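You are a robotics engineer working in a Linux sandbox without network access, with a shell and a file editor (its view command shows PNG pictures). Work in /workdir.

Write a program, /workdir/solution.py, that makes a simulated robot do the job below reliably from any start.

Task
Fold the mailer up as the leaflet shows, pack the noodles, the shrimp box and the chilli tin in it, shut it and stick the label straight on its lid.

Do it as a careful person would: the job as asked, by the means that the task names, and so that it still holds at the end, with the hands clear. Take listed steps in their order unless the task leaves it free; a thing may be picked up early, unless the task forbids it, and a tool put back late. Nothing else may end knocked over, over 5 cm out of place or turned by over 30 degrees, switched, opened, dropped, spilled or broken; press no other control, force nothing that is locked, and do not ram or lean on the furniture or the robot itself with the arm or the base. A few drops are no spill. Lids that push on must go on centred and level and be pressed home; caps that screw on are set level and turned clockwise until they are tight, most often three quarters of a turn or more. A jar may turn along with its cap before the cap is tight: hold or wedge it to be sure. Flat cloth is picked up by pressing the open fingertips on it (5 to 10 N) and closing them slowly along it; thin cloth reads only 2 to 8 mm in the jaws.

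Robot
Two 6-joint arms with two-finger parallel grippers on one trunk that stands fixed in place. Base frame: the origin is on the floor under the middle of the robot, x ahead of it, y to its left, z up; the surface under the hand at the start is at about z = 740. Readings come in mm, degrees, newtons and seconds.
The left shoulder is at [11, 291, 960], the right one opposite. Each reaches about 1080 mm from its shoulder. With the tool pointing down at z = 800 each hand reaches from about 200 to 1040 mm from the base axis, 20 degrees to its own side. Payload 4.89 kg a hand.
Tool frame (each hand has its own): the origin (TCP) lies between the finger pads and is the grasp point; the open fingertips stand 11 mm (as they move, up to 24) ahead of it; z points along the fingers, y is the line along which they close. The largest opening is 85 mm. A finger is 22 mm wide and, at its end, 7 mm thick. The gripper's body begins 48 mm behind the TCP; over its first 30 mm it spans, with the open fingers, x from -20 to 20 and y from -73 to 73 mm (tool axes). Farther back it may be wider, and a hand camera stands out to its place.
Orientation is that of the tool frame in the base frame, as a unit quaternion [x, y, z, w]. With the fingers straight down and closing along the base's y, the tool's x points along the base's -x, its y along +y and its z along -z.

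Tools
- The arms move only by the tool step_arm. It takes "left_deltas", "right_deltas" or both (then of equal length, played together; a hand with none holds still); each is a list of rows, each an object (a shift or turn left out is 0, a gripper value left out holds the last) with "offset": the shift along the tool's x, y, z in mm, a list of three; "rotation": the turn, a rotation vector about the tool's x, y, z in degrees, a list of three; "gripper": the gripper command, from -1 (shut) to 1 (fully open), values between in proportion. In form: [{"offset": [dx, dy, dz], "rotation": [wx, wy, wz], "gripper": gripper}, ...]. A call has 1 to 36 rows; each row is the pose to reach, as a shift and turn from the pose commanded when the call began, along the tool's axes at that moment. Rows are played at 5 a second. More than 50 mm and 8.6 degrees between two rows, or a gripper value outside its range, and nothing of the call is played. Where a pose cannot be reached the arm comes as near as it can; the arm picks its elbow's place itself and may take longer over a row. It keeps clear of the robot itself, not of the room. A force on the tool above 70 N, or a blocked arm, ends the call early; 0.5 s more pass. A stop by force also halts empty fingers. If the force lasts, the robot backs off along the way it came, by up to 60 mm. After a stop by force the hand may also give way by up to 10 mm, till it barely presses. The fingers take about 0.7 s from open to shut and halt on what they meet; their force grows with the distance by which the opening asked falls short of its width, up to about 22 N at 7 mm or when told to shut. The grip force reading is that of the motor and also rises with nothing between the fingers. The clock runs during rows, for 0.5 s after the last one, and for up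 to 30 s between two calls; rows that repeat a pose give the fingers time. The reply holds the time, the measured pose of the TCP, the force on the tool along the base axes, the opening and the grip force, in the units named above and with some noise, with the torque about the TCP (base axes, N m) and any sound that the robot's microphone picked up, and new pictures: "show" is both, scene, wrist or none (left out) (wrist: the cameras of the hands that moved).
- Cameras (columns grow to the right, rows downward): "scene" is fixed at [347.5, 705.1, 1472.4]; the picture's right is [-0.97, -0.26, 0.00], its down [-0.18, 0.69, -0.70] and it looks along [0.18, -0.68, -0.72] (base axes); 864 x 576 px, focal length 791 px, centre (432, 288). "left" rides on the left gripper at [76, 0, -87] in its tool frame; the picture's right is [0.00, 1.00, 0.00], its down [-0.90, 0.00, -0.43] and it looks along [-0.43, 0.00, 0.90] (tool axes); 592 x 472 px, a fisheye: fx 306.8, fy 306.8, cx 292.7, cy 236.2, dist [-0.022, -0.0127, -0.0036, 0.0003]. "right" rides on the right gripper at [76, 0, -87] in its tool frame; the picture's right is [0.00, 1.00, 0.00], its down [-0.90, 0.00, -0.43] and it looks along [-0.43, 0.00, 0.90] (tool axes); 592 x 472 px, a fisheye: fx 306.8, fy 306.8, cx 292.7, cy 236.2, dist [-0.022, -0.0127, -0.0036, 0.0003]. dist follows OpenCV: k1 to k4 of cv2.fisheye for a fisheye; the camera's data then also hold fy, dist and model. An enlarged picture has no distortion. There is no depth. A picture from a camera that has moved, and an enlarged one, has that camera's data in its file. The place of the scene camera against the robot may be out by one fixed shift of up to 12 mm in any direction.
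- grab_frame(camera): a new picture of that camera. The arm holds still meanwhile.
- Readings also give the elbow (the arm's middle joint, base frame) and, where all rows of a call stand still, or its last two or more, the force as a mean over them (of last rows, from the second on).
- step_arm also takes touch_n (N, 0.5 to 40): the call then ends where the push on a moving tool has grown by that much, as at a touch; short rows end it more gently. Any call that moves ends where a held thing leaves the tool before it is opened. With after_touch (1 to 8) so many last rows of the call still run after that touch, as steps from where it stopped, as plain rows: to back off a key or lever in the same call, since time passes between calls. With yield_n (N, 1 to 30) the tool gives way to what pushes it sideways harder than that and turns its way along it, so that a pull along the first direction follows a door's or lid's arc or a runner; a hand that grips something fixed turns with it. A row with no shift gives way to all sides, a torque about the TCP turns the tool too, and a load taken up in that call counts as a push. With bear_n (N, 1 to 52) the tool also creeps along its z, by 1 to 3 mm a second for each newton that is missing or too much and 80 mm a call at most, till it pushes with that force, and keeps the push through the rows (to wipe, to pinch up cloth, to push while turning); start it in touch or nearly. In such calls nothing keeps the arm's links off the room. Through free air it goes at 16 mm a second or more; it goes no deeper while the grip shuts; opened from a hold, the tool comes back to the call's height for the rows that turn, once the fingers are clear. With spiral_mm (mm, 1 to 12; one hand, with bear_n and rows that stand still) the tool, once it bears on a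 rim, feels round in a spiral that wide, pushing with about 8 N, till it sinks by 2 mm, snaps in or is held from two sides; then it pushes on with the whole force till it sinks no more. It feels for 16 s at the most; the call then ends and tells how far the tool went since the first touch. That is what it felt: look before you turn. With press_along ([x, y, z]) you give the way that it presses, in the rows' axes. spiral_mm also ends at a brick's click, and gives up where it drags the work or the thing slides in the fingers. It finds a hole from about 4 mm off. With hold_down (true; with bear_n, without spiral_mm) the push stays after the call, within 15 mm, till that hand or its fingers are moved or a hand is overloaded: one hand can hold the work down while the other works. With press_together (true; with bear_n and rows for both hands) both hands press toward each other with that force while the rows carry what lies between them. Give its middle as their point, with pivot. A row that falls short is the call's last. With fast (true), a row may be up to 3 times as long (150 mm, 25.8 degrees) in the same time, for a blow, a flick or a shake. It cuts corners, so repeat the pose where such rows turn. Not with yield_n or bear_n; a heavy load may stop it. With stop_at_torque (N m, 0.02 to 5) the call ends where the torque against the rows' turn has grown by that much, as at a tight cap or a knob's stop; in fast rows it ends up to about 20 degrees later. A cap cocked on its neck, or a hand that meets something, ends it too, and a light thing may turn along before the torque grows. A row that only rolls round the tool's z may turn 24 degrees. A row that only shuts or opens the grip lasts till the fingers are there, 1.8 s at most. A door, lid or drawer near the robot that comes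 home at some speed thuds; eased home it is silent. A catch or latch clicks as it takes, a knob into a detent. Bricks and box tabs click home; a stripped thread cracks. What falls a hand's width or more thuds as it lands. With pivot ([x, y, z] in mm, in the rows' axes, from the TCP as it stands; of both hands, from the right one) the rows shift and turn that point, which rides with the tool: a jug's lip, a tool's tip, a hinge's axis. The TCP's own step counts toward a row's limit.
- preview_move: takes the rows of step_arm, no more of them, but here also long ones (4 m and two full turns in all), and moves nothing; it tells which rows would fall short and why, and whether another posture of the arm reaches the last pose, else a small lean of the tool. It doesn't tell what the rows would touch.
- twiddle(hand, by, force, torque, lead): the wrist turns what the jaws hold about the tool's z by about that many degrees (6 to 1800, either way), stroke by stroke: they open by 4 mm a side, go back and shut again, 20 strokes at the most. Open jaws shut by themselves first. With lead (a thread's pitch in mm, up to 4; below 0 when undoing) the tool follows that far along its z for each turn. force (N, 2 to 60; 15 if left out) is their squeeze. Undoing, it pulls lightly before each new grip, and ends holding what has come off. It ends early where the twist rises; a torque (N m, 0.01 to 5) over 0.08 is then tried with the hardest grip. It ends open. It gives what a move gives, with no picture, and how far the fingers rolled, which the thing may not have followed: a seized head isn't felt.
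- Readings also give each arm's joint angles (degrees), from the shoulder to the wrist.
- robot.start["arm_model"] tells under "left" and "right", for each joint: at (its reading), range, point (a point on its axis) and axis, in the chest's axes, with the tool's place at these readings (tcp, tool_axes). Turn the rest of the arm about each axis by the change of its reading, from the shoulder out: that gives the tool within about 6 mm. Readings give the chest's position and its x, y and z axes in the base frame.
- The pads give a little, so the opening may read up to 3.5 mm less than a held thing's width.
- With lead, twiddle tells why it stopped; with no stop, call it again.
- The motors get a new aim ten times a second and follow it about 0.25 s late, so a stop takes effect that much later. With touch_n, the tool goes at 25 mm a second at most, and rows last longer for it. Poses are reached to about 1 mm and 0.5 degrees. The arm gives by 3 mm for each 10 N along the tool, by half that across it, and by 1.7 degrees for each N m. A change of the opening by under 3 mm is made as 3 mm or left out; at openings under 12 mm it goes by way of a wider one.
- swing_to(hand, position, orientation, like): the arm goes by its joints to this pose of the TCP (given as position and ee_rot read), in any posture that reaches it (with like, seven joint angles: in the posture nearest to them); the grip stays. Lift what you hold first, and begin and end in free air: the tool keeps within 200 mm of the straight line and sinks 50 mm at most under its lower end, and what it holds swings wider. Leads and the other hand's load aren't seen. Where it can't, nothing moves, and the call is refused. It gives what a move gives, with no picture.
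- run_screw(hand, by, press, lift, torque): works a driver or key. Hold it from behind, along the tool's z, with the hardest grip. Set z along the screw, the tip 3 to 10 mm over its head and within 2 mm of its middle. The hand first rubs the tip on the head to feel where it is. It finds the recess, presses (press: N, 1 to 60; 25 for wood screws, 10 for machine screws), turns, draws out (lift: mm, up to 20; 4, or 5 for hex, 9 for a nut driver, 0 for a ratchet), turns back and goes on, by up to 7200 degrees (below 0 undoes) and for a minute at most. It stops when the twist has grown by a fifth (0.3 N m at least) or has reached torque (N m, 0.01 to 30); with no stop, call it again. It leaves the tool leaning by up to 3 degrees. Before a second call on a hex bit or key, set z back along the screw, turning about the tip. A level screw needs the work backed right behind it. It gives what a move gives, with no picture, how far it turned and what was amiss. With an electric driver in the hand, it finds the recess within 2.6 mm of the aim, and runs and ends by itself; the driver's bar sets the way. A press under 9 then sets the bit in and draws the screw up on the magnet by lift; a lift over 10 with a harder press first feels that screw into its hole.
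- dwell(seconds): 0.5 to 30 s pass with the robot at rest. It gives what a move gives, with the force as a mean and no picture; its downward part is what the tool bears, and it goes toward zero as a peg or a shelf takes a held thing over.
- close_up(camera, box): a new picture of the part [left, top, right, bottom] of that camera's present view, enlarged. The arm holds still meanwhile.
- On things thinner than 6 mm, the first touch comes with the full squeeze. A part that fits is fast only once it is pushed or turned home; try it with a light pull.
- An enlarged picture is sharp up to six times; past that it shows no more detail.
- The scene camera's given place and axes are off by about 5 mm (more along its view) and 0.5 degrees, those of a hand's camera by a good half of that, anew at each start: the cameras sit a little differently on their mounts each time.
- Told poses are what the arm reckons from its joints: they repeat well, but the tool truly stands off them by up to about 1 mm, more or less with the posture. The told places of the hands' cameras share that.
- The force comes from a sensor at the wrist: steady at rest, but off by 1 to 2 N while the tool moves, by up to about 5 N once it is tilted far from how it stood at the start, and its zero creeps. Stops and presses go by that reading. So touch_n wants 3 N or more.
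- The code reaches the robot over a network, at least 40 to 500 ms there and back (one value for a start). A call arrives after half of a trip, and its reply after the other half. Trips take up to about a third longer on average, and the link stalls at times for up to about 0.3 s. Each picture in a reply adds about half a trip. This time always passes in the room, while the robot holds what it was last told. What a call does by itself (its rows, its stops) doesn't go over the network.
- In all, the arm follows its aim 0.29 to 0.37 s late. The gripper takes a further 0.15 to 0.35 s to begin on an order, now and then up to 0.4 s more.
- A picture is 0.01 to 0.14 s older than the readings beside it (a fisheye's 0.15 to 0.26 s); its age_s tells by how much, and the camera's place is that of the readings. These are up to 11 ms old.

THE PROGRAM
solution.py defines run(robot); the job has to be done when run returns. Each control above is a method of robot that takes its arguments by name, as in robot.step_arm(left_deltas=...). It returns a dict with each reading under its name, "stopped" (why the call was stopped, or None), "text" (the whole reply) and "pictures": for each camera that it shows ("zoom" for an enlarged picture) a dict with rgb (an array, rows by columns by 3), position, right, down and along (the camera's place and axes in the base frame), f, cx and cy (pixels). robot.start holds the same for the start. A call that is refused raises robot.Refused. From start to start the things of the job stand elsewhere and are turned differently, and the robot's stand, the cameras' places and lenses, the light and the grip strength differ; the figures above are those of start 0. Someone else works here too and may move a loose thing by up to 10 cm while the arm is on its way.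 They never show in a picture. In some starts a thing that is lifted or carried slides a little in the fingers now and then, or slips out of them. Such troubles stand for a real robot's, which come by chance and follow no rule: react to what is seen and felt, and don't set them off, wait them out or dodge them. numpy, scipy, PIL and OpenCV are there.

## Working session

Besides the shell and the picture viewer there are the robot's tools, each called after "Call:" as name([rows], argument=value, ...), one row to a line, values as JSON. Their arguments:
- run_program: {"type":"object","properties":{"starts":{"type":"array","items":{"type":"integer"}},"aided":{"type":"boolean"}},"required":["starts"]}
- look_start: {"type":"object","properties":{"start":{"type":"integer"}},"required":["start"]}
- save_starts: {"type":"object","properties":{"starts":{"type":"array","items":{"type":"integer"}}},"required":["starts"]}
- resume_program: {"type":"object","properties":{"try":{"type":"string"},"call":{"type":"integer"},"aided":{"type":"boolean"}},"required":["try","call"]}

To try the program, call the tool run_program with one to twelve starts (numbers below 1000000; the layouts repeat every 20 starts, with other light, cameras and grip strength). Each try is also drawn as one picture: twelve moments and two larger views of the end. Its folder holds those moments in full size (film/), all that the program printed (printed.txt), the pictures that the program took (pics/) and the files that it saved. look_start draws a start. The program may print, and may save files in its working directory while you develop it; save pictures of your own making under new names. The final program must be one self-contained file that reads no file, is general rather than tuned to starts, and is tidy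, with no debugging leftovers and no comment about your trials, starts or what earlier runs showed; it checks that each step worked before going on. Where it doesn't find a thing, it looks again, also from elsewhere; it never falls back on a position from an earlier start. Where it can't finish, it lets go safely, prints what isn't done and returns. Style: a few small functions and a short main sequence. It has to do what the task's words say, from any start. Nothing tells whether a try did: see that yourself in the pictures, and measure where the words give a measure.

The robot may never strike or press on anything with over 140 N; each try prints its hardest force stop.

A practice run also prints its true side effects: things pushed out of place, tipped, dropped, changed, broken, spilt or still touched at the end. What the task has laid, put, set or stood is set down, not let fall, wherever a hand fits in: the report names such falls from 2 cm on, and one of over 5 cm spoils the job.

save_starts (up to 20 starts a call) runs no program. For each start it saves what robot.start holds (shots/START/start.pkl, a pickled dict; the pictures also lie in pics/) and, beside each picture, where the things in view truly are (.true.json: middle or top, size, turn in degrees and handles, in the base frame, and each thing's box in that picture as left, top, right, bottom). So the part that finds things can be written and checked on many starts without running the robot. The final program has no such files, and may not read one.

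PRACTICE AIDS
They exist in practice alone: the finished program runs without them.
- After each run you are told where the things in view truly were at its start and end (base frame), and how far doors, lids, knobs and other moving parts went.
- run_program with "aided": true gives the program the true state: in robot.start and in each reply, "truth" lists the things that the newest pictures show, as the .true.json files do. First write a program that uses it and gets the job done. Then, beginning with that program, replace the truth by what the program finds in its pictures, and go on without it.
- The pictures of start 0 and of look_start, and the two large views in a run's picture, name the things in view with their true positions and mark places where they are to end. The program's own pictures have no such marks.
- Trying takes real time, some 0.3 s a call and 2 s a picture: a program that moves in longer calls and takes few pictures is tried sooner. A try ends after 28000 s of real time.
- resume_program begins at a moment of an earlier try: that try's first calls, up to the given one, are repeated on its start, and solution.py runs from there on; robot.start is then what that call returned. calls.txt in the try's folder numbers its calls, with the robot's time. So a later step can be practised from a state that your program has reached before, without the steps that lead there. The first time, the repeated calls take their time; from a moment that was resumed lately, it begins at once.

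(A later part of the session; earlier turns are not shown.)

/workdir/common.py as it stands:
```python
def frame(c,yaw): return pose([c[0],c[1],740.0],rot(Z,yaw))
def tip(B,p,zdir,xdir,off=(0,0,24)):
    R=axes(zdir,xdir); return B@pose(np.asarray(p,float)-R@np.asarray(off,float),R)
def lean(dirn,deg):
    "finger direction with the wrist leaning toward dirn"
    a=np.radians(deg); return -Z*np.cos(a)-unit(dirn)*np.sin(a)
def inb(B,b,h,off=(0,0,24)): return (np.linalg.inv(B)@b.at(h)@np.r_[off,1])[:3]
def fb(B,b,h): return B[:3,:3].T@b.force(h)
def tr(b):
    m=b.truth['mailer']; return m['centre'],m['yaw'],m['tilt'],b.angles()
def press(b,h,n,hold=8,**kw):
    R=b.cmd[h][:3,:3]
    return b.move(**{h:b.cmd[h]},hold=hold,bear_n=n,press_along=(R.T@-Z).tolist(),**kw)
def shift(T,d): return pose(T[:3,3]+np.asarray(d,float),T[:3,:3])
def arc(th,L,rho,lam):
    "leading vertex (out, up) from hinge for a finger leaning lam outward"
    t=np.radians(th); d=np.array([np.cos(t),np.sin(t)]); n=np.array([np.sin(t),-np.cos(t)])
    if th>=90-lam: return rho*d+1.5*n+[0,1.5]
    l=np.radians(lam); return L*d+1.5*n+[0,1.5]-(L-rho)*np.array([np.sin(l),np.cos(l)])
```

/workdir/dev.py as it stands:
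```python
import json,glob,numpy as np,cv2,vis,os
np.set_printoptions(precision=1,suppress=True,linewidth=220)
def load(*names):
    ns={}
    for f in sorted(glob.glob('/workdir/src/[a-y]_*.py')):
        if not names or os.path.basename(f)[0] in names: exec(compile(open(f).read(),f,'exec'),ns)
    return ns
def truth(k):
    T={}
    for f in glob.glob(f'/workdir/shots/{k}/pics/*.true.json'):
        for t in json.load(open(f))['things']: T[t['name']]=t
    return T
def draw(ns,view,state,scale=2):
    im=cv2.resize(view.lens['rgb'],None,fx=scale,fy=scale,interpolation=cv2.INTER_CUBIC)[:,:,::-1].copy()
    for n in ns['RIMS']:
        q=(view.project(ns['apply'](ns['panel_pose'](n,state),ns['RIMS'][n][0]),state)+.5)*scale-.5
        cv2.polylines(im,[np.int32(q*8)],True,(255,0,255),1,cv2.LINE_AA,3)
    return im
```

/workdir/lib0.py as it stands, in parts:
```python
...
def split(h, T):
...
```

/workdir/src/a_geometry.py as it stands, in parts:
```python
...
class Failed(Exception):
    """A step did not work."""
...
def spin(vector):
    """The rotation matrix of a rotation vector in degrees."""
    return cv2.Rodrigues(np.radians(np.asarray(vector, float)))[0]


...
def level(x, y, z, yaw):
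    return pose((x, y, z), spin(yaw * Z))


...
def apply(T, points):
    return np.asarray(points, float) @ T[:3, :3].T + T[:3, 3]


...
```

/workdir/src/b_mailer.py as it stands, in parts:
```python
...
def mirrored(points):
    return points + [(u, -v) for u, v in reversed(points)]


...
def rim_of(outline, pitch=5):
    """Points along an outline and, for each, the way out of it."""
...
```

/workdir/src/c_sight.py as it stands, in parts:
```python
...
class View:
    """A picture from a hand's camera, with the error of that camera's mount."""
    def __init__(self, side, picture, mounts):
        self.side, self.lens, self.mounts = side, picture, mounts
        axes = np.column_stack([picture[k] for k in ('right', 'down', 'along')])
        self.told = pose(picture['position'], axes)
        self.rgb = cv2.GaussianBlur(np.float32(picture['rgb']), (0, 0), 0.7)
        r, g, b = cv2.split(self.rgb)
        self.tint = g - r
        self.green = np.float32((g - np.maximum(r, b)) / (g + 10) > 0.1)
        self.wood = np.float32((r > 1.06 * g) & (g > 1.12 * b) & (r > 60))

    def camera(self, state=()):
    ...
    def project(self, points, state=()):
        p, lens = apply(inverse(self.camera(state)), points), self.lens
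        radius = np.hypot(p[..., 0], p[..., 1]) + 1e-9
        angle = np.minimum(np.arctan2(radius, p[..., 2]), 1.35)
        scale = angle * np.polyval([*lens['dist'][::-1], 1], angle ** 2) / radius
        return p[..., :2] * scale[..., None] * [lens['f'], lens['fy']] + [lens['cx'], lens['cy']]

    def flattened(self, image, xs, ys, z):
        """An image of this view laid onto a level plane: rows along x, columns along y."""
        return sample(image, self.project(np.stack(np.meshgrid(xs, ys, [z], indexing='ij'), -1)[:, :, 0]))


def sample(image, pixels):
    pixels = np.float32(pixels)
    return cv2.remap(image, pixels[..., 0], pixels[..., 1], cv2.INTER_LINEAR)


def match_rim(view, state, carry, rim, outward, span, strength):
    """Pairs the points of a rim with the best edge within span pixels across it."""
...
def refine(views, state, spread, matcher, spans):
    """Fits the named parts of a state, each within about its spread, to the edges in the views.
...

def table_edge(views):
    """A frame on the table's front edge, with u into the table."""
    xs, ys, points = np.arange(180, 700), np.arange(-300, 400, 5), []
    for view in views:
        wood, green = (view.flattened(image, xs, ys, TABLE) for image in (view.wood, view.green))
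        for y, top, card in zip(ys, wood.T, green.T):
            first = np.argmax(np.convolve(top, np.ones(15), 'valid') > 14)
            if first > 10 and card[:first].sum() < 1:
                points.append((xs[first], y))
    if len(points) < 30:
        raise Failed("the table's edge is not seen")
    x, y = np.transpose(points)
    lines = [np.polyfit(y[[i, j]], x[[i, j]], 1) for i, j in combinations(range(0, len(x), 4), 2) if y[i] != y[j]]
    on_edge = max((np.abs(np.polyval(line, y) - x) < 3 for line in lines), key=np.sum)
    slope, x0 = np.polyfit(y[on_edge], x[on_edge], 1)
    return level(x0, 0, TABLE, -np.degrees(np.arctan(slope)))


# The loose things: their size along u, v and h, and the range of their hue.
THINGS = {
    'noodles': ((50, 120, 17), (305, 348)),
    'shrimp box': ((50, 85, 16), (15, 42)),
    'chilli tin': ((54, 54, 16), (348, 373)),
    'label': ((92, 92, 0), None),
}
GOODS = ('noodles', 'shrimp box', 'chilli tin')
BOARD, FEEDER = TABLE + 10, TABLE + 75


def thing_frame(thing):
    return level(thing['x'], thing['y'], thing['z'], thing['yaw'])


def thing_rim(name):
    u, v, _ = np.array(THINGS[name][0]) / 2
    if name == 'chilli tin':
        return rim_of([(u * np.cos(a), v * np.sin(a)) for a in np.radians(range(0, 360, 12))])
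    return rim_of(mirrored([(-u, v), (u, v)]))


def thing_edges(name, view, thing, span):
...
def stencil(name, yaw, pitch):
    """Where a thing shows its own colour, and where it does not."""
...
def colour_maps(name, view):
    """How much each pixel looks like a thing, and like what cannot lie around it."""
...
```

View /workdir/start0/pics/000_scene.png

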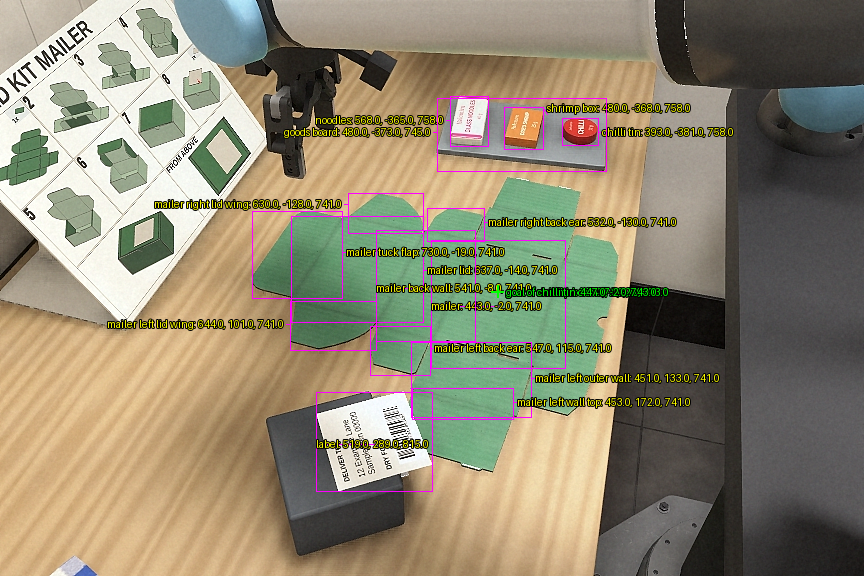

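```bash
cd /workdir && for r in 036 035; do echo "=== $r"; awk '/^def run/{p=1} p' runs/${r}_start0/solution.py; done; cat vis.py mont.py; sed -n 1,60p clr.py; python mont.py tmp/m_r.png 5 400 $(for k in $(seq 0 19); do echo shots/$k/pics/000_right.png; done)
```

```text
=== 036
def run(robot):
    b=Bot(robot); B=frame((439,-19),-1)
    b.go('left',shift(b.at('left'),(0,60,90)))
    steady(b,B,-1); show2(b,B,'held')
    fold_wing(b,B,1)
    shut(b,B,1)
=== 035
def run(robot):
    b=Bot(robot); B=frame((435.4,-19),-0.9)
    steady(b,B,1); show2(b,B,'held'); print(inb(B,b,'left',(0,0,19)))
    b.go('right',high(b.cmd['right'],960))
    fold_wing(b,B,-1)
import numpy as np, cv2, json
def load(path):
    p=json.load(open(path.replace('.png','.json')))
    p={k:(np.array(v) if isinstance(v,list) else v) for k,v in p.items()}
    p['rgb']=cv2.imread(path)[:,:,::-1].copy()
    return p
def project(p,X):
    X=np.asarray(X,float); d=X-p['position']
    x,y,z=d@p['right'],d@p['down'],d@p['along']
    if p.get('model')=='fisheye':
        r=np.hypot(x,y)+1e-9; th=np.arctan2(r,z); k=p['dist']
        td=th*(1+k[0]*th**2+k[1]*th**4+k[2]*th**6+k[3]*th**8)
        return np.stack([p['cx']+p['f']*td*x/r,p['cy']+p['fy']*td*y/r],-1)
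    z=np.where(z>1,z,1e-3)
    return np.stack([p['cx']+p['f']*x/z,p['cy']+p['f']*y/z],-1)
def ortho(p,c,yaw,us,vs,z,res):
    u=np.arange(us[1],us[0],-res); v=np.arange(vs[1],vs[0],-res)
    U,V=np.meshgrid(u,v,indexing='ij'); a=np.radians(yaw)
    X=np.stack([c[0]+U*np.cos(a)-V*np.sin(a),c[1]+U*np.sin(a)+V*np.cos(a),np.full(U.shape,z)],-1)
    m=project(p,X).astype(np.float32)
    return cv2.remap(p['rgb'],m[...,0],m[...,1],cv2.INTER_CUBIC)
def grid(im,us,vs,res,step=20):
    im=im.copy()
    for u in range(int(np.ceil(us[0]/step))*step,int(us[1]),step):
        y=int(round((us[1]-u)/res)); ov=im.copy(); cv2.line(ov,(0,y),(im.shape[1],y),(255,255,255),1); im=cv2.addWeighted(ov,.25,im,.75,0); cv2.putText(im,str(u),(0,y),0,.4,(0,0,255),1)
    for v in range(int(np.ceil(vs[0]/step))*step,int(vs[1]),step):
        x=int(round((vs[1]-v)/res)); ov=im.copy(); cv2.line(ov,(x,0),(x,im.shape[0]),(255,255,255),1); im=cv2.addWeighted(ov,.25,im,.75,0); cv2.putText(im,str(v),(x,12),0,.4,(0,0,255),1)
    return im
import sys,cv2,numpy as np
out,cols,w=sys.argv[1],int(sys.argv[2]),int(sys.argv[3])
ims=[cv2.imread(f) for f in sys.argv[4:]]
ims=[cv2.resize(i,(w,int(w*i.shape[0]/i.shape[1])),interpolation=cv2.INTER_AREA) for i in ims]
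H=max(i.shape[0] for i in ims); ims=[cv2.copyMakeBorder(i,0,H-i.shape[0],0,0,0) for i in ims]
while len(ims)%cols: ims.append(ims[0]*0)
cv2.imwrite(out,np.vstack([np.hstack(ims[i:i+cols]) for i in range(0,len(ims),cols)]))
"offline clearance: gripper point cloud against panels"
import numpy as np
def boxpts(x,y,z,d=5):
    g=[np.linspace(a,b,max(2,int(abs(b-a)/d)+2)) for a,b in (x,y,z)]
    P=np.stack(np.meshgrid(*g,indexing='ij'),-1); m=np.zeros(P.shape[:3],bool); m[[0,-1]]=m[:,[0,-1]]=m[:,:,[0,-1]]=True
    return P[m]
def hand(g=0):
    tz=np.interp(g,[0,20,40,60,85],[24,24,23,19,11]); parts={}
    two=lambda P:np.vstack([P,P*[1,-1,1]])
    parts['tip']=two(np.vstack([boxpts((-11,11),(g/2,g/2+6.5),(tz-37,tz),3),boxpts((-7,7),(g/2+6.5,g/2+12.5),(tz-37,tz-6),3)]))
    L=[]
    for z in np.arange(tz-37,-100,-4):
        yo=np.interp(-z,[37-tz,46-tz,62,80,100],[g/2+14,g/2+28,62+g*.13,58,38]); yi=np.interp(-z,[37-tz,48],[g/2,0]); xw=np.interp(-z,[37-tz,46-tz,78,100],[11,20,20,37])
        L.append(boxpts((-xw,xw),(yi,yo),(z,z+.1)))
    parts['link']=two(np.vstack(L))
    a=np.linspace(0,2*np.pi,36)
    parts['body']=np.vstack([np.c_[r*np.cos(a),r*np.sin(a),np.full(36,z)] for z in range(-100,-300,-8) for r in [38 if z>-170 else 58]])
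    parts['cam']=np.vstack([boxpts((62,98),(-21,21),(-116,-82)),boxpts((30,70),(-12,12),(-140,-110))])
    parts['box']=boxpts((-56,-32),(-20,20),(-122,-82))
    return parts
def seg(P,poly):
    A=np.array(poly,float); B=np.roll(A,-1,0); d=B-A
    t=np.clip(((P[:,None]-A)*d).sum(-1)/(d*d).sum(-1),0,1)
    D=np.linalg.norm(P[:,None]-A-t[...,None]*d,axis=-1).min(1)
    inside=(((A[:,1]>P[:,None,1])!=(B[:,1]>P[:,None,1]))&(P[:,None,0]<d[:,0]*(P[:,None,1]-A[:,1])/(d[:,1]+1e-12)+A[:,0])).sum(1)%2==1
    return np.where(inside,0,D)
def check(ns,T,angles,g=0,lim=8,skip=(),other=None):
    out=[]
    for pn,P in hand(g).items():
        W=ns['apply'](T,P)
        if W[:,2].min()<lim+3 : out.append((pn,'floor',round(W[:,2].min(),0)))
        for n in ns['PANELS']:
            if n=='base' or (pn=='tip' and n in skip): continue
            Q=ns['apply'](np.linalg.inv(ns['placed'](n,angles)),W); Q=Q[np.abs(Q[:,2])<lim+2]
            if len(Q):
                d=np.hypot(seg(Q[:,:2],ns['PANELS'][n][3]),Q[:,2]).min()-1.5
                if d<lim: out.append((pn,n,round(d,0)))
        if other is not None:
            from scipy.spatial import cKDTree
            d=cKDTree(ns['apply'](other[0],np.vstack(list(hand(other[1]).values())))).query(W)[0].min()
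            if d<30: out.append((pn,'OTHER',round(d,0)))
    return ' '.join(f'{a}/{b}:{int(c)}' for a,b,c in out)
def load(*files):
    ns={}
    for f in ('lib0.py','common.py','model.py')+files: exec(open('/workdir/'+f).read(),ns)
    return ns
```

View /workdir/tmp/m_r.png

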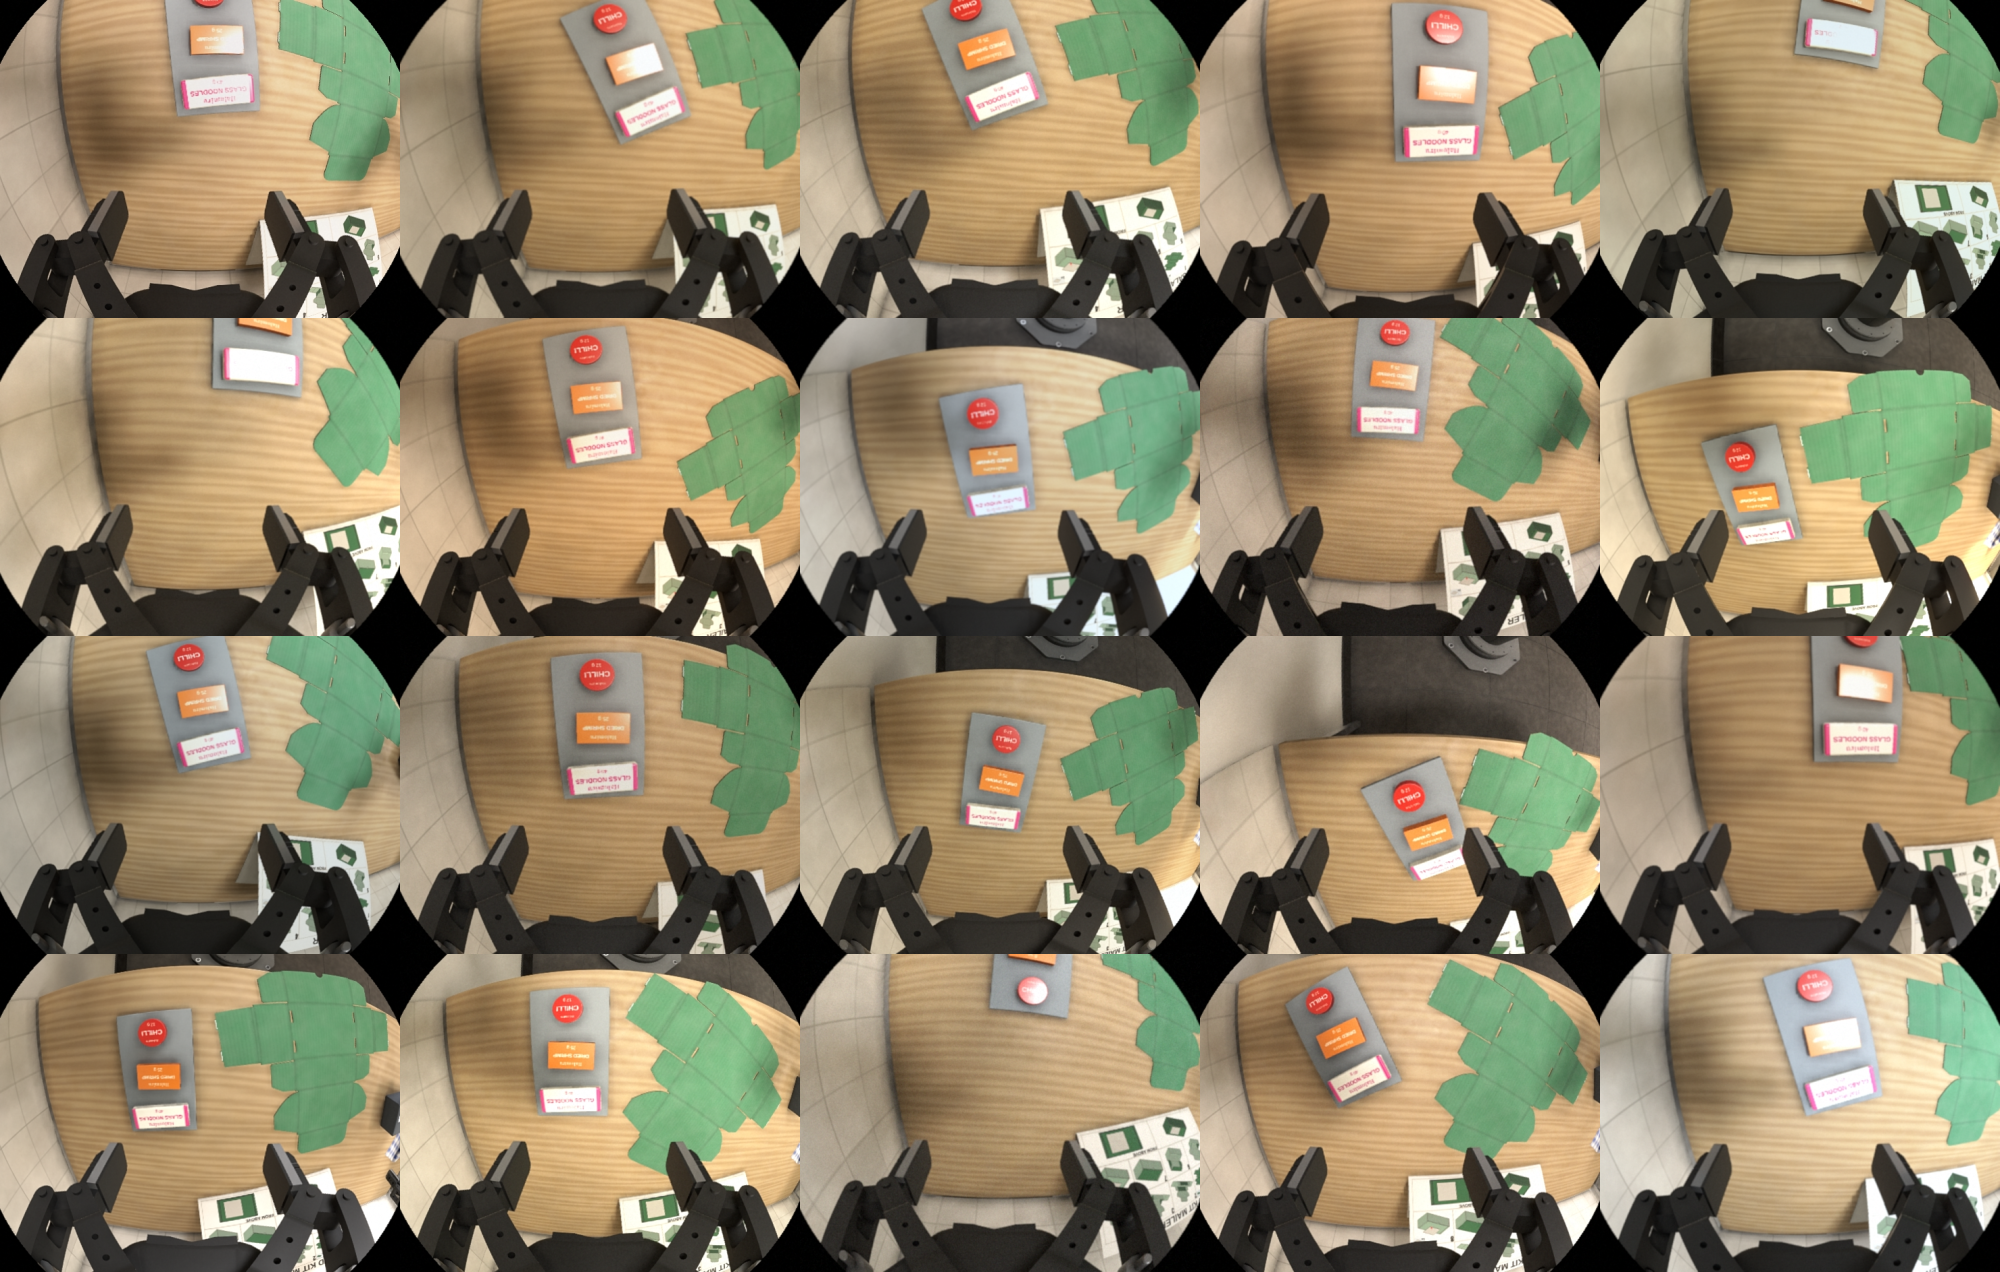

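```bash
cd /workdir && cat > tmp/t7.py <<'EOF'
import sys; sys.path.insert(0,'/workdir')
from dev import *
import time,pickle
ns=load(); globals().update(ns)
try: M=pickle.load(open('/workdir/tmp/mounts.pkl','rb'))
except Exception: M={}
def views(k):
    T=truth(k); m=T['mailer']; st=dict(x=m['centre'][0],y=m['centre'][1],yaw=m['yaw']+90)
    mounts={}; V={s:View(s,vis.load(f'/workdir/shots/{k}/pics/000_{NAME[s]}.png'),mounts) for s in NAME}
    sp={(s,i):[3,3,4,.3,.3,.3][i] for i in range(6) for s in NAME}
    if k not in M:
        f,_=refine(list(V.values()),st,sp,mailer_edges,(20,10,5,3,2)); M[k]={q:f[q] for q in sp}; pickle.dump(M,open('/workdir/tmp/mounts.pkl','wb'))
    mounts.update(M[k]); return T,V
if __name__=='__main__':
  ims=[]
  for k in range(20):
    T,V=views(k); out=[k]
    for n in THINGS:
        v=V[1 if n=='label' else -1]; t=T[n]
        th=dict(x=t['centre'][0],y=t['centre'][1],z=FEEDER if n=='label' else BOARD,yaw=t['yaw']+90)
        fit,miss=refine([v],th,{'x':8,'y':8,'yaw':6},partial(thing_edges,n),(7,4,2.5))
        xs=th['x']+np.arange(-120,121,3); ys=th['y']+np.arange(-120,121,3)
        own,other=(v.flattened(m,xs,ys,th['z']+THINGS[n][0][2]) for m in colour_maps(n,v))
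        a,b=stencil(n,th['yaw'],3)
        out+=[n[:3],f"{np.vdot(own,a):.2f}-{np.vdot(other,b):.2f}",f"{np.sum(miss<1.2)/len(thing_rim(n)[0]):.2f}",np.array([fit[q]-th[q] for q in ('x','y','yaw')])]
        xs=th['x']+np.arange(-80,81,1); ys=th['y']+np.arange(-80,81,1)
        ims.append(v.flattened(v.lens['rgb'],xs,ys,th['z']+THINGS[n][0][2])[::-1,::-1,::-1])
    print(*out)
  cv2.imwrite('/workdir/tmp/g.png',np.vstack([np.hstack(ims[i:i+12]+[ims[0]*0]*(12-len(ims[i:i+12]))) for i in range(0,80,12)]))
EOF
python tmp/t7.py
```

```text
0 noo 0.69-0.00 0.93 [2.6 0.7 0.5] shr 0.15-0.00 0.98 [ 1.4 -0.1  0.7] chi 0.13-0.07 0.30 [-3.4  0.7  0. ] lab 1.79-0.86 0.99 [-2.6  2.7  1. ]
1 noo 0.69-0.00 0.47 [ 2.1 -7.5 -3.4] shr 0.03-0.01 1.00 [-2.8 -1.9 -0.4] chi 0.97-0.07 1.00 [ -5.   -1.1 -12.2] lab 1.65-0.97 1.00 [ 3.6 -0.2 -0.7]
2 noo 0.62-0.00 0.99 [-2.3 -2.4 -0.9] shr 0.59-0.02 1.00 [-3.2 -1.8 -0.8] chi 0.87-0.02 0.63 [-4.3 -1.9  5.1] lab 1.93-1.19 0.50 [ 2.8  0.7 -0. ]
3 noo 0.76-0.00 0.72 [ 2.2 -1.5 -0.1] shr 0.03-0.02 0.85 [-2.2  0.4 -0.6] chi 0.79-0.06 0.93 [ -5.3   0.9 -17.8] lab 1.81-1.06 0.97 [ 3.8  0.7 -0. ]
4 noo 0.43-0.00 0.53 [ 1.7 -0.6  1.5] shr 0.00-0.09 0.31 [-4.   0.9  0.4] chi 0.00-0.00 0.00 [0. 0. 0.] lab 1.38-0.81 0.97 [-1.6  2.4  0.3]
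5 noo 0.63-0.00 0.93 [-3.2 -1.1 -0.2] shr 0.34-0.00 0.43 [-8.6  0.7 -0.2] chi 0.00-0.00 0.00 [0. 0. 0.] lab 1.65-0.90 0.97 [ 4.3  1.8 -0.2]
6 noo 0.55-0.00 0.59 [2.7 0.4 0. ] shr 0.37-0.00 1.00 [-1.1 -1.1  0.2] chi 1.00-0.01 0.93 [-2.  -0.5  8.4] lab 1.81-1.04 1.00 [1.5 2.  0.4]
7 noo 0.78-0.00 0.49 [1.  7.6 0.6] shr 0.74-0.01 1.00 [ 3.7 -0.7  0.3] chi 0.96-0.04 1.00 [ 3.1 -1.3 -6.3] lab 1.90-1.15 0.97 [-3.   2.6  1. ]
8 noo 0.82-0.00 0.69 [ 0.3 -0.2  0.7] shr 0.39-0.00 1.00 [-0.2 -0.6  0.5] chi 1.00-0.01 0.93 [-0.3 -0.3  3.1] lab 1.78-0.88 0.99 [-0.4  2.4  0.5]
9 noo 0.61-0.00 0.63 [ 0.1 -1.6 -0.6] shr 0.79-0.13 1.00 [-0.9 -1.3 -0.5] chi 0.97-0.12 1.00 [ -2.1  -0.4 -10.4] lab 1.85-1.10 0.97 [ 2.1  1.9 -0.5]
10 noo 0.80-0.00 0.62 [3.  0.  0.3] shr 0.41-0.00 1.00 [ 0.5 -1.1  0. ] chi 0.99-0.00 0.97 [-0.1 -0.7 -3. ] lab 1.89-0.95 0.97 [ 1.4  1.1 -0.3]
11 noo 0.83-0.00 0.63 [-0.3  0.   0.4] shr 0.59-0.00 1.00 [ 0.4 -0.2  0.2] chi 1.00-0.00 1.00 [-0.8 -0.2  9. ] lab 1.84-0.97 1.00 [1.6 2.3 0.6]
12 noo 0.84-0.00 0.68 [ 4.9  7.9 -0.1] shr 0.92-0.02 0.78 [ 2.9 -0.7  0.2] chi 0.99-0.02 1.00 [ 1.6 -0.7  3.7] lab 1.81-1.01 0.97 [-1.5  2.3  0.2]
13 noo 0.39-0.00 0.49 [-0.7  6.7  0.9] shr 0.94-0.17 1.00 [ 3.7 -0.3  0.7] chi 1.00-0.06 0.93 [ 2.6 -0.7 -9. ] lab 1.84-1.02 0.92 [-2.   2.3  0.8]
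14 noo 0.70-0.00 0.93 [ 1.8 -0.9  0.5] shr 0.01-0.02 0.81 [0.7 2.6 0.8] chi 0.30-0.05 0.33 [-4.3  3.   0.1] lab 1.80-0.95 0.97 [-0.1  2.9  0.5]
15 noo 0.61-0.01 0.93 [-1.2 -1.8  0.5] shr 0.91-0.06 0.76 [-0.9 -1.9  0.2] chi 0.99-0.06 1.00 [-2.4 -1.6 -7.5] lab 1.81-0.91 0.97 [ 3.5  0.6 -0.6]
16 noo 0.81-0.00 0.47 [-1.5  6.5 -0.3] shr 0.84-0.00 1.00 [ 0.1 -0.6 -0.2] chi 0.97-0.00 1.00 [-0.8 -1.  -6.8] lab 1.72-1.00 0.97 [ 1.1  1.5 -0. ]
17 noo 0.00-0.00 0.00 [0. 0. 0.] shr 0.24-0.03 0.37 [-5.8  0.6 -0.4] chi 0.29-0.01 0.77 [-2.7  1.1 12.4] lab 1.65-0.85 0.78 [1.1 1.6 0.4]
18 noo 0.79-0.00 0.96 [-2.5 -1.2 -0.5] shr 0.91-0.02 1.00 [-2.5 -0.9 -0.6] chi 0.99-0.09 0.97 [-3.6 -0.9 -4.3] lab 1.87-1.04 0.96 [1.7 1.7 0.3]
19 noo 0.64-0.01 0.63 [6.9 0.4 0.9] shr 0.01-0.01 1.00 [ 2.3 -1.1  0.5] chi 0.62-0.04 1.00 [ 0.2 -2.1 11.1] lab 1.70-1.10 0.97 [-1.1  1.4  0.4]
```

View /workdir/tmp/g.png

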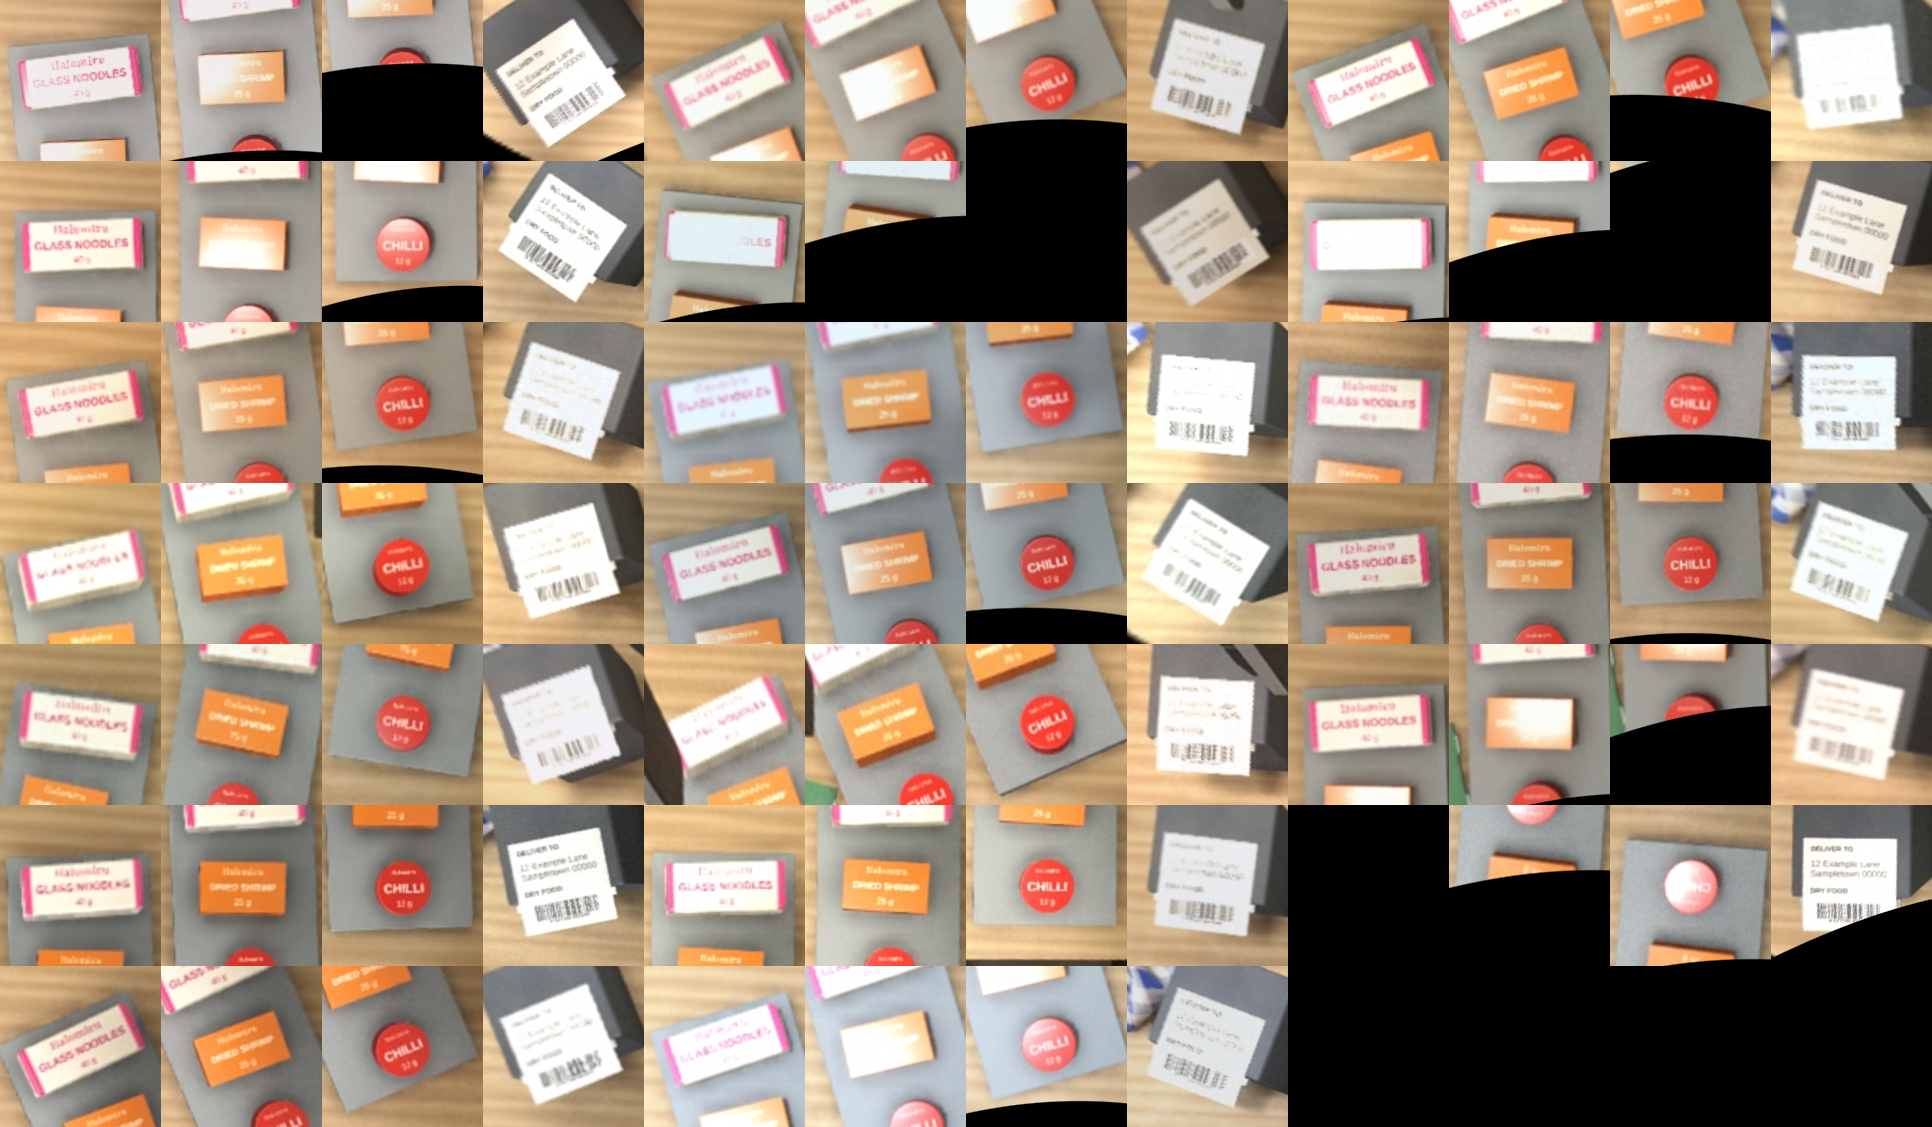

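```bash
cd /workdir && python - <<'EOF'
import re
s=open('src/c_sight.py').read()
head=s[:s.index('def table_edge')]
head=head.replace("""        self.wood = np.float32((r > 1.06 * g) & (g > 1.12 * b) & (r > 60))
""","""        self.wood = np.float32((r > 1.06 * g) & (g > 1.12 * b) & (r > 60))
""")
tail='''def table_edge(views):
    """How far ahead the table begins."""
    xs, ys, votes = np.arange(180, 700), np.arange(-300, 400, 5), 0
    for view in views:
        floor = np.float32(view.rgb.max(2) > 12) - view.wood - view.green
        before, after = (cv2.blur(view.flattened(image, xs + d, ys, TABLE), (1, 15))
                         for image, d in ((floor, -8), (view.wood, 7)))
        votes = votes + np.sum(np.clip(before + after - 1, 0, 1), 1)
    if votes.max() < 25:
        raise Failed("the table's edge is not seen")
    return xs[np.argmax(votes)]


# The goods: their size along u, v and h, and the range of their hue.
GOODS = {
    'noodles': ((50, 120, 17), (305, 348)),
    'shrimp box': ((50, 85, 16), (15, 42)),
    'chilli tin': ((54, 54, 16), (348, 373)),
}
BOARD, FEEDER = TABLE + 10, TABLE + 75
LABEL_RIM = rim_of(mirrored([(-46, 46), (46, 46)]))


def thing_frame(thing):
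    return level(thing['x'], thing['y'], thing['z'], thing['yaw'])


def search(view, z, yaws, layers):
    """Slides stencils over images that are laid flat at height z; lists the best place for each yaw.

    A layer is an image, the region (a function of u and v) in which it counts, and its weight."""
    xs, ys = np.arange(200, 1000, 3), np.arange(-700, 700, 3)
    x, y = np.mgrid[-90:91:3, -90:91:3]
    flat, found = [view.flattened(np.float32(image), xs, ys, z) for image, _, _ in layers], []
    for yaw in yaws:
        u, v, _ = np.moveaxis(np.stack([x, y, 0 * x], -1) @ spin(yaw * Z), -1, 0)
        merit = sum(weight * cv2.filter2D(image, -1, region(u, v) / region(u, v).sum())
                    for image, (_, region, weight) in zip(flat, layers))
        i, j = np.unravel_index(np.argmax(merit), merit.shape)
        found.append({'x': xs[i], 'y': ys[j], 'z': z, 'yaw': yaw, 'merit': merit[i, j]})
    return sorted(found, key=lambda thing: -thing['merit'])


def spot_good(name, view, floor=BOARD):
    """Finds one of the goods by its colour, or None."""
    (depth, width, height), (low, high) = GOODS[name]
    hue, vivid, light = cv2.split(cv2.cvtColor(view.rgb / 255, cv2.COLOR_RGB2HSV))
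    pale = np.median(vivid[view.wood > 0]) + 0.04 if name == 'shrimp box' else 0.2
    own = np.clip((vivid - pale) / 0.12, 0, 1) * ((hue - low) % 360 < high - low) * (light > 0.3)

    def out(u, v):
        return np.hypot(u, v) - 27 if depth == width else np.maximum(abs(u) - depth / 2, abs(v) - width / 2)

    def coloured(u, v):
        return (out(u, v) < 0) & (abs(v) >= (52 if name == 'noodles' else 0))

    thing = search(view, floor + height / 2, [0] if depth == width else range(-90, 90, 4),
                   [(own, coloured, 1), (own, lambda u, v: abs(out(u, v) - 9) < 6, -1)])[0]
    if thing['merit'] < 0.45:
        return None
    around = apply(thing_frame(thing), rim_of(mirrored([(-depth / 2 - 15, width / 2), (depth / 2 + 15, width / 2)]))[0])
    if floor == BOARD and sample(view.wood * (1 - own), view.project(around)[None]).mean() > 0.6:
        return spot_good(name, view, TABLE)
    return {**thing, 'z': floor}


def label_edges(view, label, span):
    """Matches the label's rim to places where white borders on something darker."""
    white = view.rgb.min(2)

    def strength(across):
        edge = sample(white, across(-0.7)) - sample(white, across(0.7))
        return edge, edge > 8

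    yield match_rim(view, label, thing_frame, *LABEL_RIM, span, strength)


def settle_label(view, label):
    """The exact place of the label, if it lies about where it is expected, else None."""
    fit, misses = refine([view], label, {'x': 8, 'y': 8, 'yaw': 6}, label_edges, (7, 4, 2.5))
    return fit if np.sum(misses < 1.2) > 0.7 * len(LABEL_RIM[0]) else None


def spot_label(view):
    """Finds the white label that juts out from its dark feeder, or None."""
    def out(u, v):
        return np.maximum(abs(u), abs(v)) - 46

    light = view.rgb.max(2)
    layers = [(view.rgb.min(2), lambda u, v: out(u, v) < 0, 1),
              (np.where(light > 12, light, 255), lambda u, v: (out(u, v) > 2) & (abs(u - 30) < 40) & (abs(v) < 57), -1)]
    fits = (settle_label(view, guess) for guess in search(view, FEEDER, range(-66, 67, 6), layers)[:5])
    return next((fit for fit in fits if fit), None)
'''
open('src/c_sight.py','w').write(head+tail)
EOF
cat > tmp/t8.py <<'EOF'
from t7 import *
for k in range(20):
    T,V=views(k); out=[k]; t0=time.time()
    for n in [*GOODS,'label']:
        r=spot_label(V[1]) if n=='label' else spot_good(n,V[-1])
        out+=[n[:3],r and np.array([r['x']-T[n]['centre'][0],r['y']-T[n]['centre'][1],r['z']-T[n]['foot_top_z'][0],(r['yaw']-T[n]['yaw'])%180-90 if n!='chilli tin' else 0,r['merit']])]
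    try: out+=['edge',table_edge(list(V.values()))]
    except Failed: pass
    print(*out,f'{time.time()-t0:.1f}s')
EOF
cd tmp && python t8.py
```

```text
0 noo [ 4.   1.   0.  -1.   0.6] shr None chi None lab [ -2.6   2.7   1.  -89.  122.6] 1.3s
1 noo [ 0.   0.   0.  -4.   0.7] shr None chi [-5.  0.  0.  0.  1.] lab None 1.4s
2 noo [ 0.  -2.   0.  -1.   0.7] shr [-3.  -5.   0.   0.   0.7] chi [-1.  -3.   0.   0.   0.9] lab None edge 331 1.5s
3 noo [ 0.   0.   0.  -1.   0.8] shr None chi [-7.  -1.   0.   0.   0.8] lab None edge 382 1.5s
4 noo [-2.   1.   0.   2.   0.5] shr None chi None lab [ -1.6   2.5   1.  -89.7 104.1] 1.3s
5 noo [-4.   3.   0.   1.   0.6] shr None chi None lab [  4.3   1.8   1.   -0.2 107.2] edge 631 1.3s
6 noo [ 1.  -1.   0.   0.   0.6] shr None chi [-2.  0.  0.  0.  1.] lab [  1.5   2.    1.    0.4 101.4] edge 379 1.5s
7 noo [ 7.  -1.   0.  -1.   0.7] shr [ 5.  -2.   0.   0.   0.8] chi [ 4. -1.  0.  0.  1.] lab None edge 383 1.5s
8 noo [ 1.  -2.   0.   1.   0.8] shr None chi [-1. -1.  0.  0.  1.] lab [ -0.5   2.4   1.    0.5 120.4] edge 279 1.3s
9 noo [ 5.  -3.   0.   1.   0.7] shr [ 0.  -3.   0.  -2.   0.8] chi [-2.  -2.   0.   0.   0.9] lab [  2.1   1.9   1.   89.6 133.4] 1.2s
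10 noo [ 3.  -1.   0.  -1.   0.8] shr None chi [-3.  0.  0.  0.  1.] lab [  1.4   1.2   1.   -0.3 120. ] 1.3s
11 noo [ 2.  -1.   0.  -3.   0.8] shr [ 3.  -1.   0.  -2.   0.6] chi [0. 0. 0. 0. 1.] lab None edge 482 1.3s
12 noo [9.  0.  0.  1.  0.8] shr [ 2.  -1.   0.   2.   0.9] chi [ 2. -1.  0.  0.  1.] lab [ -1.5   2.3   1.  -89.7 139. ] edge 434 1.2s
13 noo None shr [ 4.  -2.   0.   2.   0.8] chi [ 4.  -1.   0.   0.   0.9] lab None 1.4s
14 noo [ 2.   3.   0.  -1.   0.7] shr None chi None lab [ -0.1   2.9   1.    0.5 110.5] edge 332 1.2s
15 noo [ 2.  -5.   0.  -2.   0.9] shr [ 0. -3.  0. -1.  1.] chi [-3. -4.  0.  0.  1.] lab [  3.5   0.6   1.   -0.6 124.5] edge 331 1.2s
16 noo [ 2.  -2.   0.   0.   0.8] shr [ 0.  -1.   0.   1.   0.8] chi [-2. -3.  0.  0.  1.] lab None edge 381 1.4s
17 noo None shr None chi None lab [  1.1   1.6   1.    0.4 112.9] 1.3s
18 noo [-3.  -4.   0.  -4.   0.7] shr [-1.  -3.   0.   1.   0.9] chi [-4. -2.  0.  0.  1.] lab [  1.7   1.7   1.  -89.7 132.1] edge 281 1.3s
19 noo [7.  1.  0.  0.  0.7] shr None chi [-1.  -4.   0.   0.   0.7] lab None edge 384 1.4s
```

```bash
cd /workdir/tmp && cat > t9.py <<'EOF'
from t7 import *
for k in range(20):
    T,V=views(k); view=V[1]
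    out=lambda u,v: np.maximum(abs(u), abs(v)) - 46
    light = view.rgb.max(2)
    layers = [(view.rgb.min(2), lambda u, v: out(u, v) < 0, 1),
              (np.where(light > 12, light, 255), lambda u, v: (out(u, v) > 2) & (abs(u - 30) < 40) & (abs(v) < 57), -1)]
    f=search(view, FEEDER, range(-66, 67, 6), layers)
    print(k,T['label']['centre'],T['label']['yaw'],[(int(g['x']),int(g['y']),g['yaw'],int(g['merit'])) for g in f[:4]])
EOF
python t9.py; cd ..; python mont.py tmp/m_l.png 5 360 $(for k in 1 2 3 7 11 13 16 19 0 9; do echo shots/$k/pics/000_left.png; done)
```

```text
0 [519.0, 289.0, 815.0] -57.0 [(521, 287, -48, 122), (518, 293, 30, 122), (518, 290, -54, 121), (527, 284, -36, 121)]
1 [640.0, 369.0, 815.0] -105.0 [(995, -31, -66, 138), (995, -34, -60, 134), (998, -34, -54, 130), (998, -34, -48, 127)]
2 [588.0, 420.0, 815.0] -83.0 [(596, 407, -66, 125), (596, 407, -60, 120), (599, 410, -54, 115), (602, 410, -48, 112)]
3 [631.0, 338.0, 815.0] -124.0 [(998, -58, -54, 144), (998, -55, -60, 141), (998, -58, -48, 141), (998, -58, -66, 137)]
4 [548.0, 434.0, 815.0] -58.0 [(548, 434, -54, 104), (551, 434, -60, 103), (548, 431, -48, 99), (551, 434, -66, 97)]
5 [571.0, 423.0, 815.0] -106.0 [(575, 425, -18, 107), (578, 425, -24, 104), (998, -559, -48, 104), (998, -559, -42, 102)]
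6 [587.0, 400.0, 815.0] -109.0 [(998, -58, -66, 105), (998, -58, -60, 105), (998, -55, -54, 104), (998, -52, -48, 103)]
7 [620.0, 395.0, 815.0] -96.0 [(998, -625, -48, 155), (998, -625, -42, 152), (998, -628, -54, 148), (998, -628, -60, 147)]
8 [532.0, 468.0, 815.0] -91.0 [(530, 470, 0, 120), (536, 458, -66, 116), (533, 470, -6, 116), (539, 458, -60, 115)]
9 [582.0, 297.0, 815.0] -73.0 [(587, 290, -66, 133), (587, 287, -60, 129), (587, 287, -54, 123), (590, 287, -48, 116)]
10 [517.0, 367.0, 815.0] -121.0 [(833, -196, 0, 124), (830, -196, 6, 124), (830, -196, 12, 123), (518, 368, -30, 120)]
11 [664.0, 494.0, 815.0] -110.0 [(998, -550, -48, 143), (998, -550, -42, 140), (998, -553, -54, 139), (998, -553, -60, 135)]
12 [636.0, 401.0, 815.0] -71.0 [(638, 395, -66, 139), (638, 395, -60, 132), (638, 395, -54, 122), (638, 395, -48, 112)]
13 [725.0, 303.0, 815.0] -94.0 [(998, -580, -48, 119), (998, -580, -42, 117), (998, -583, -54, 116), (998, -586, -60, 113)]
14 [548.0, 468.0, 815.0] -103.0 [(548, 470, -12, 110), (551, 470, -18, 107), (554, 455, -66, 104), (554, 470, -24, 104)]
15 [586.0, 450.0, 815.0] -78.0 [(590, 449, 12, 124), (590, 452, 6, 123), (593, 443, -66, 122), (593, 440, -60, 121)]
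16 [574.0, 434.0, 815.0] -97.0 [(998, -601, -48, 138), (998, -601, -42, 136), (998, -604, -54, 135), (998, -604, -60, 132)]
17 [458.0, 400.0, 815.0] -91.0 [(467, 395, -66, 123), (464, 401, 0, 112), (467, 395, -60, 109), (470, 401, -6, 109)]
18 [481.0, 462.0, 815.0] -68.0 [(485, 461, -66, 132), (485, 458, -60, 127), (485, 458, -54, 120), (488, 458, -48, 113)]
19 [615.0, 493.0, 815.0] -111.0 [(998, -439, -48, 107), (998, -439, -42, 106), (998, -442, -54, 104), (998, -442, -60, 101)]
```

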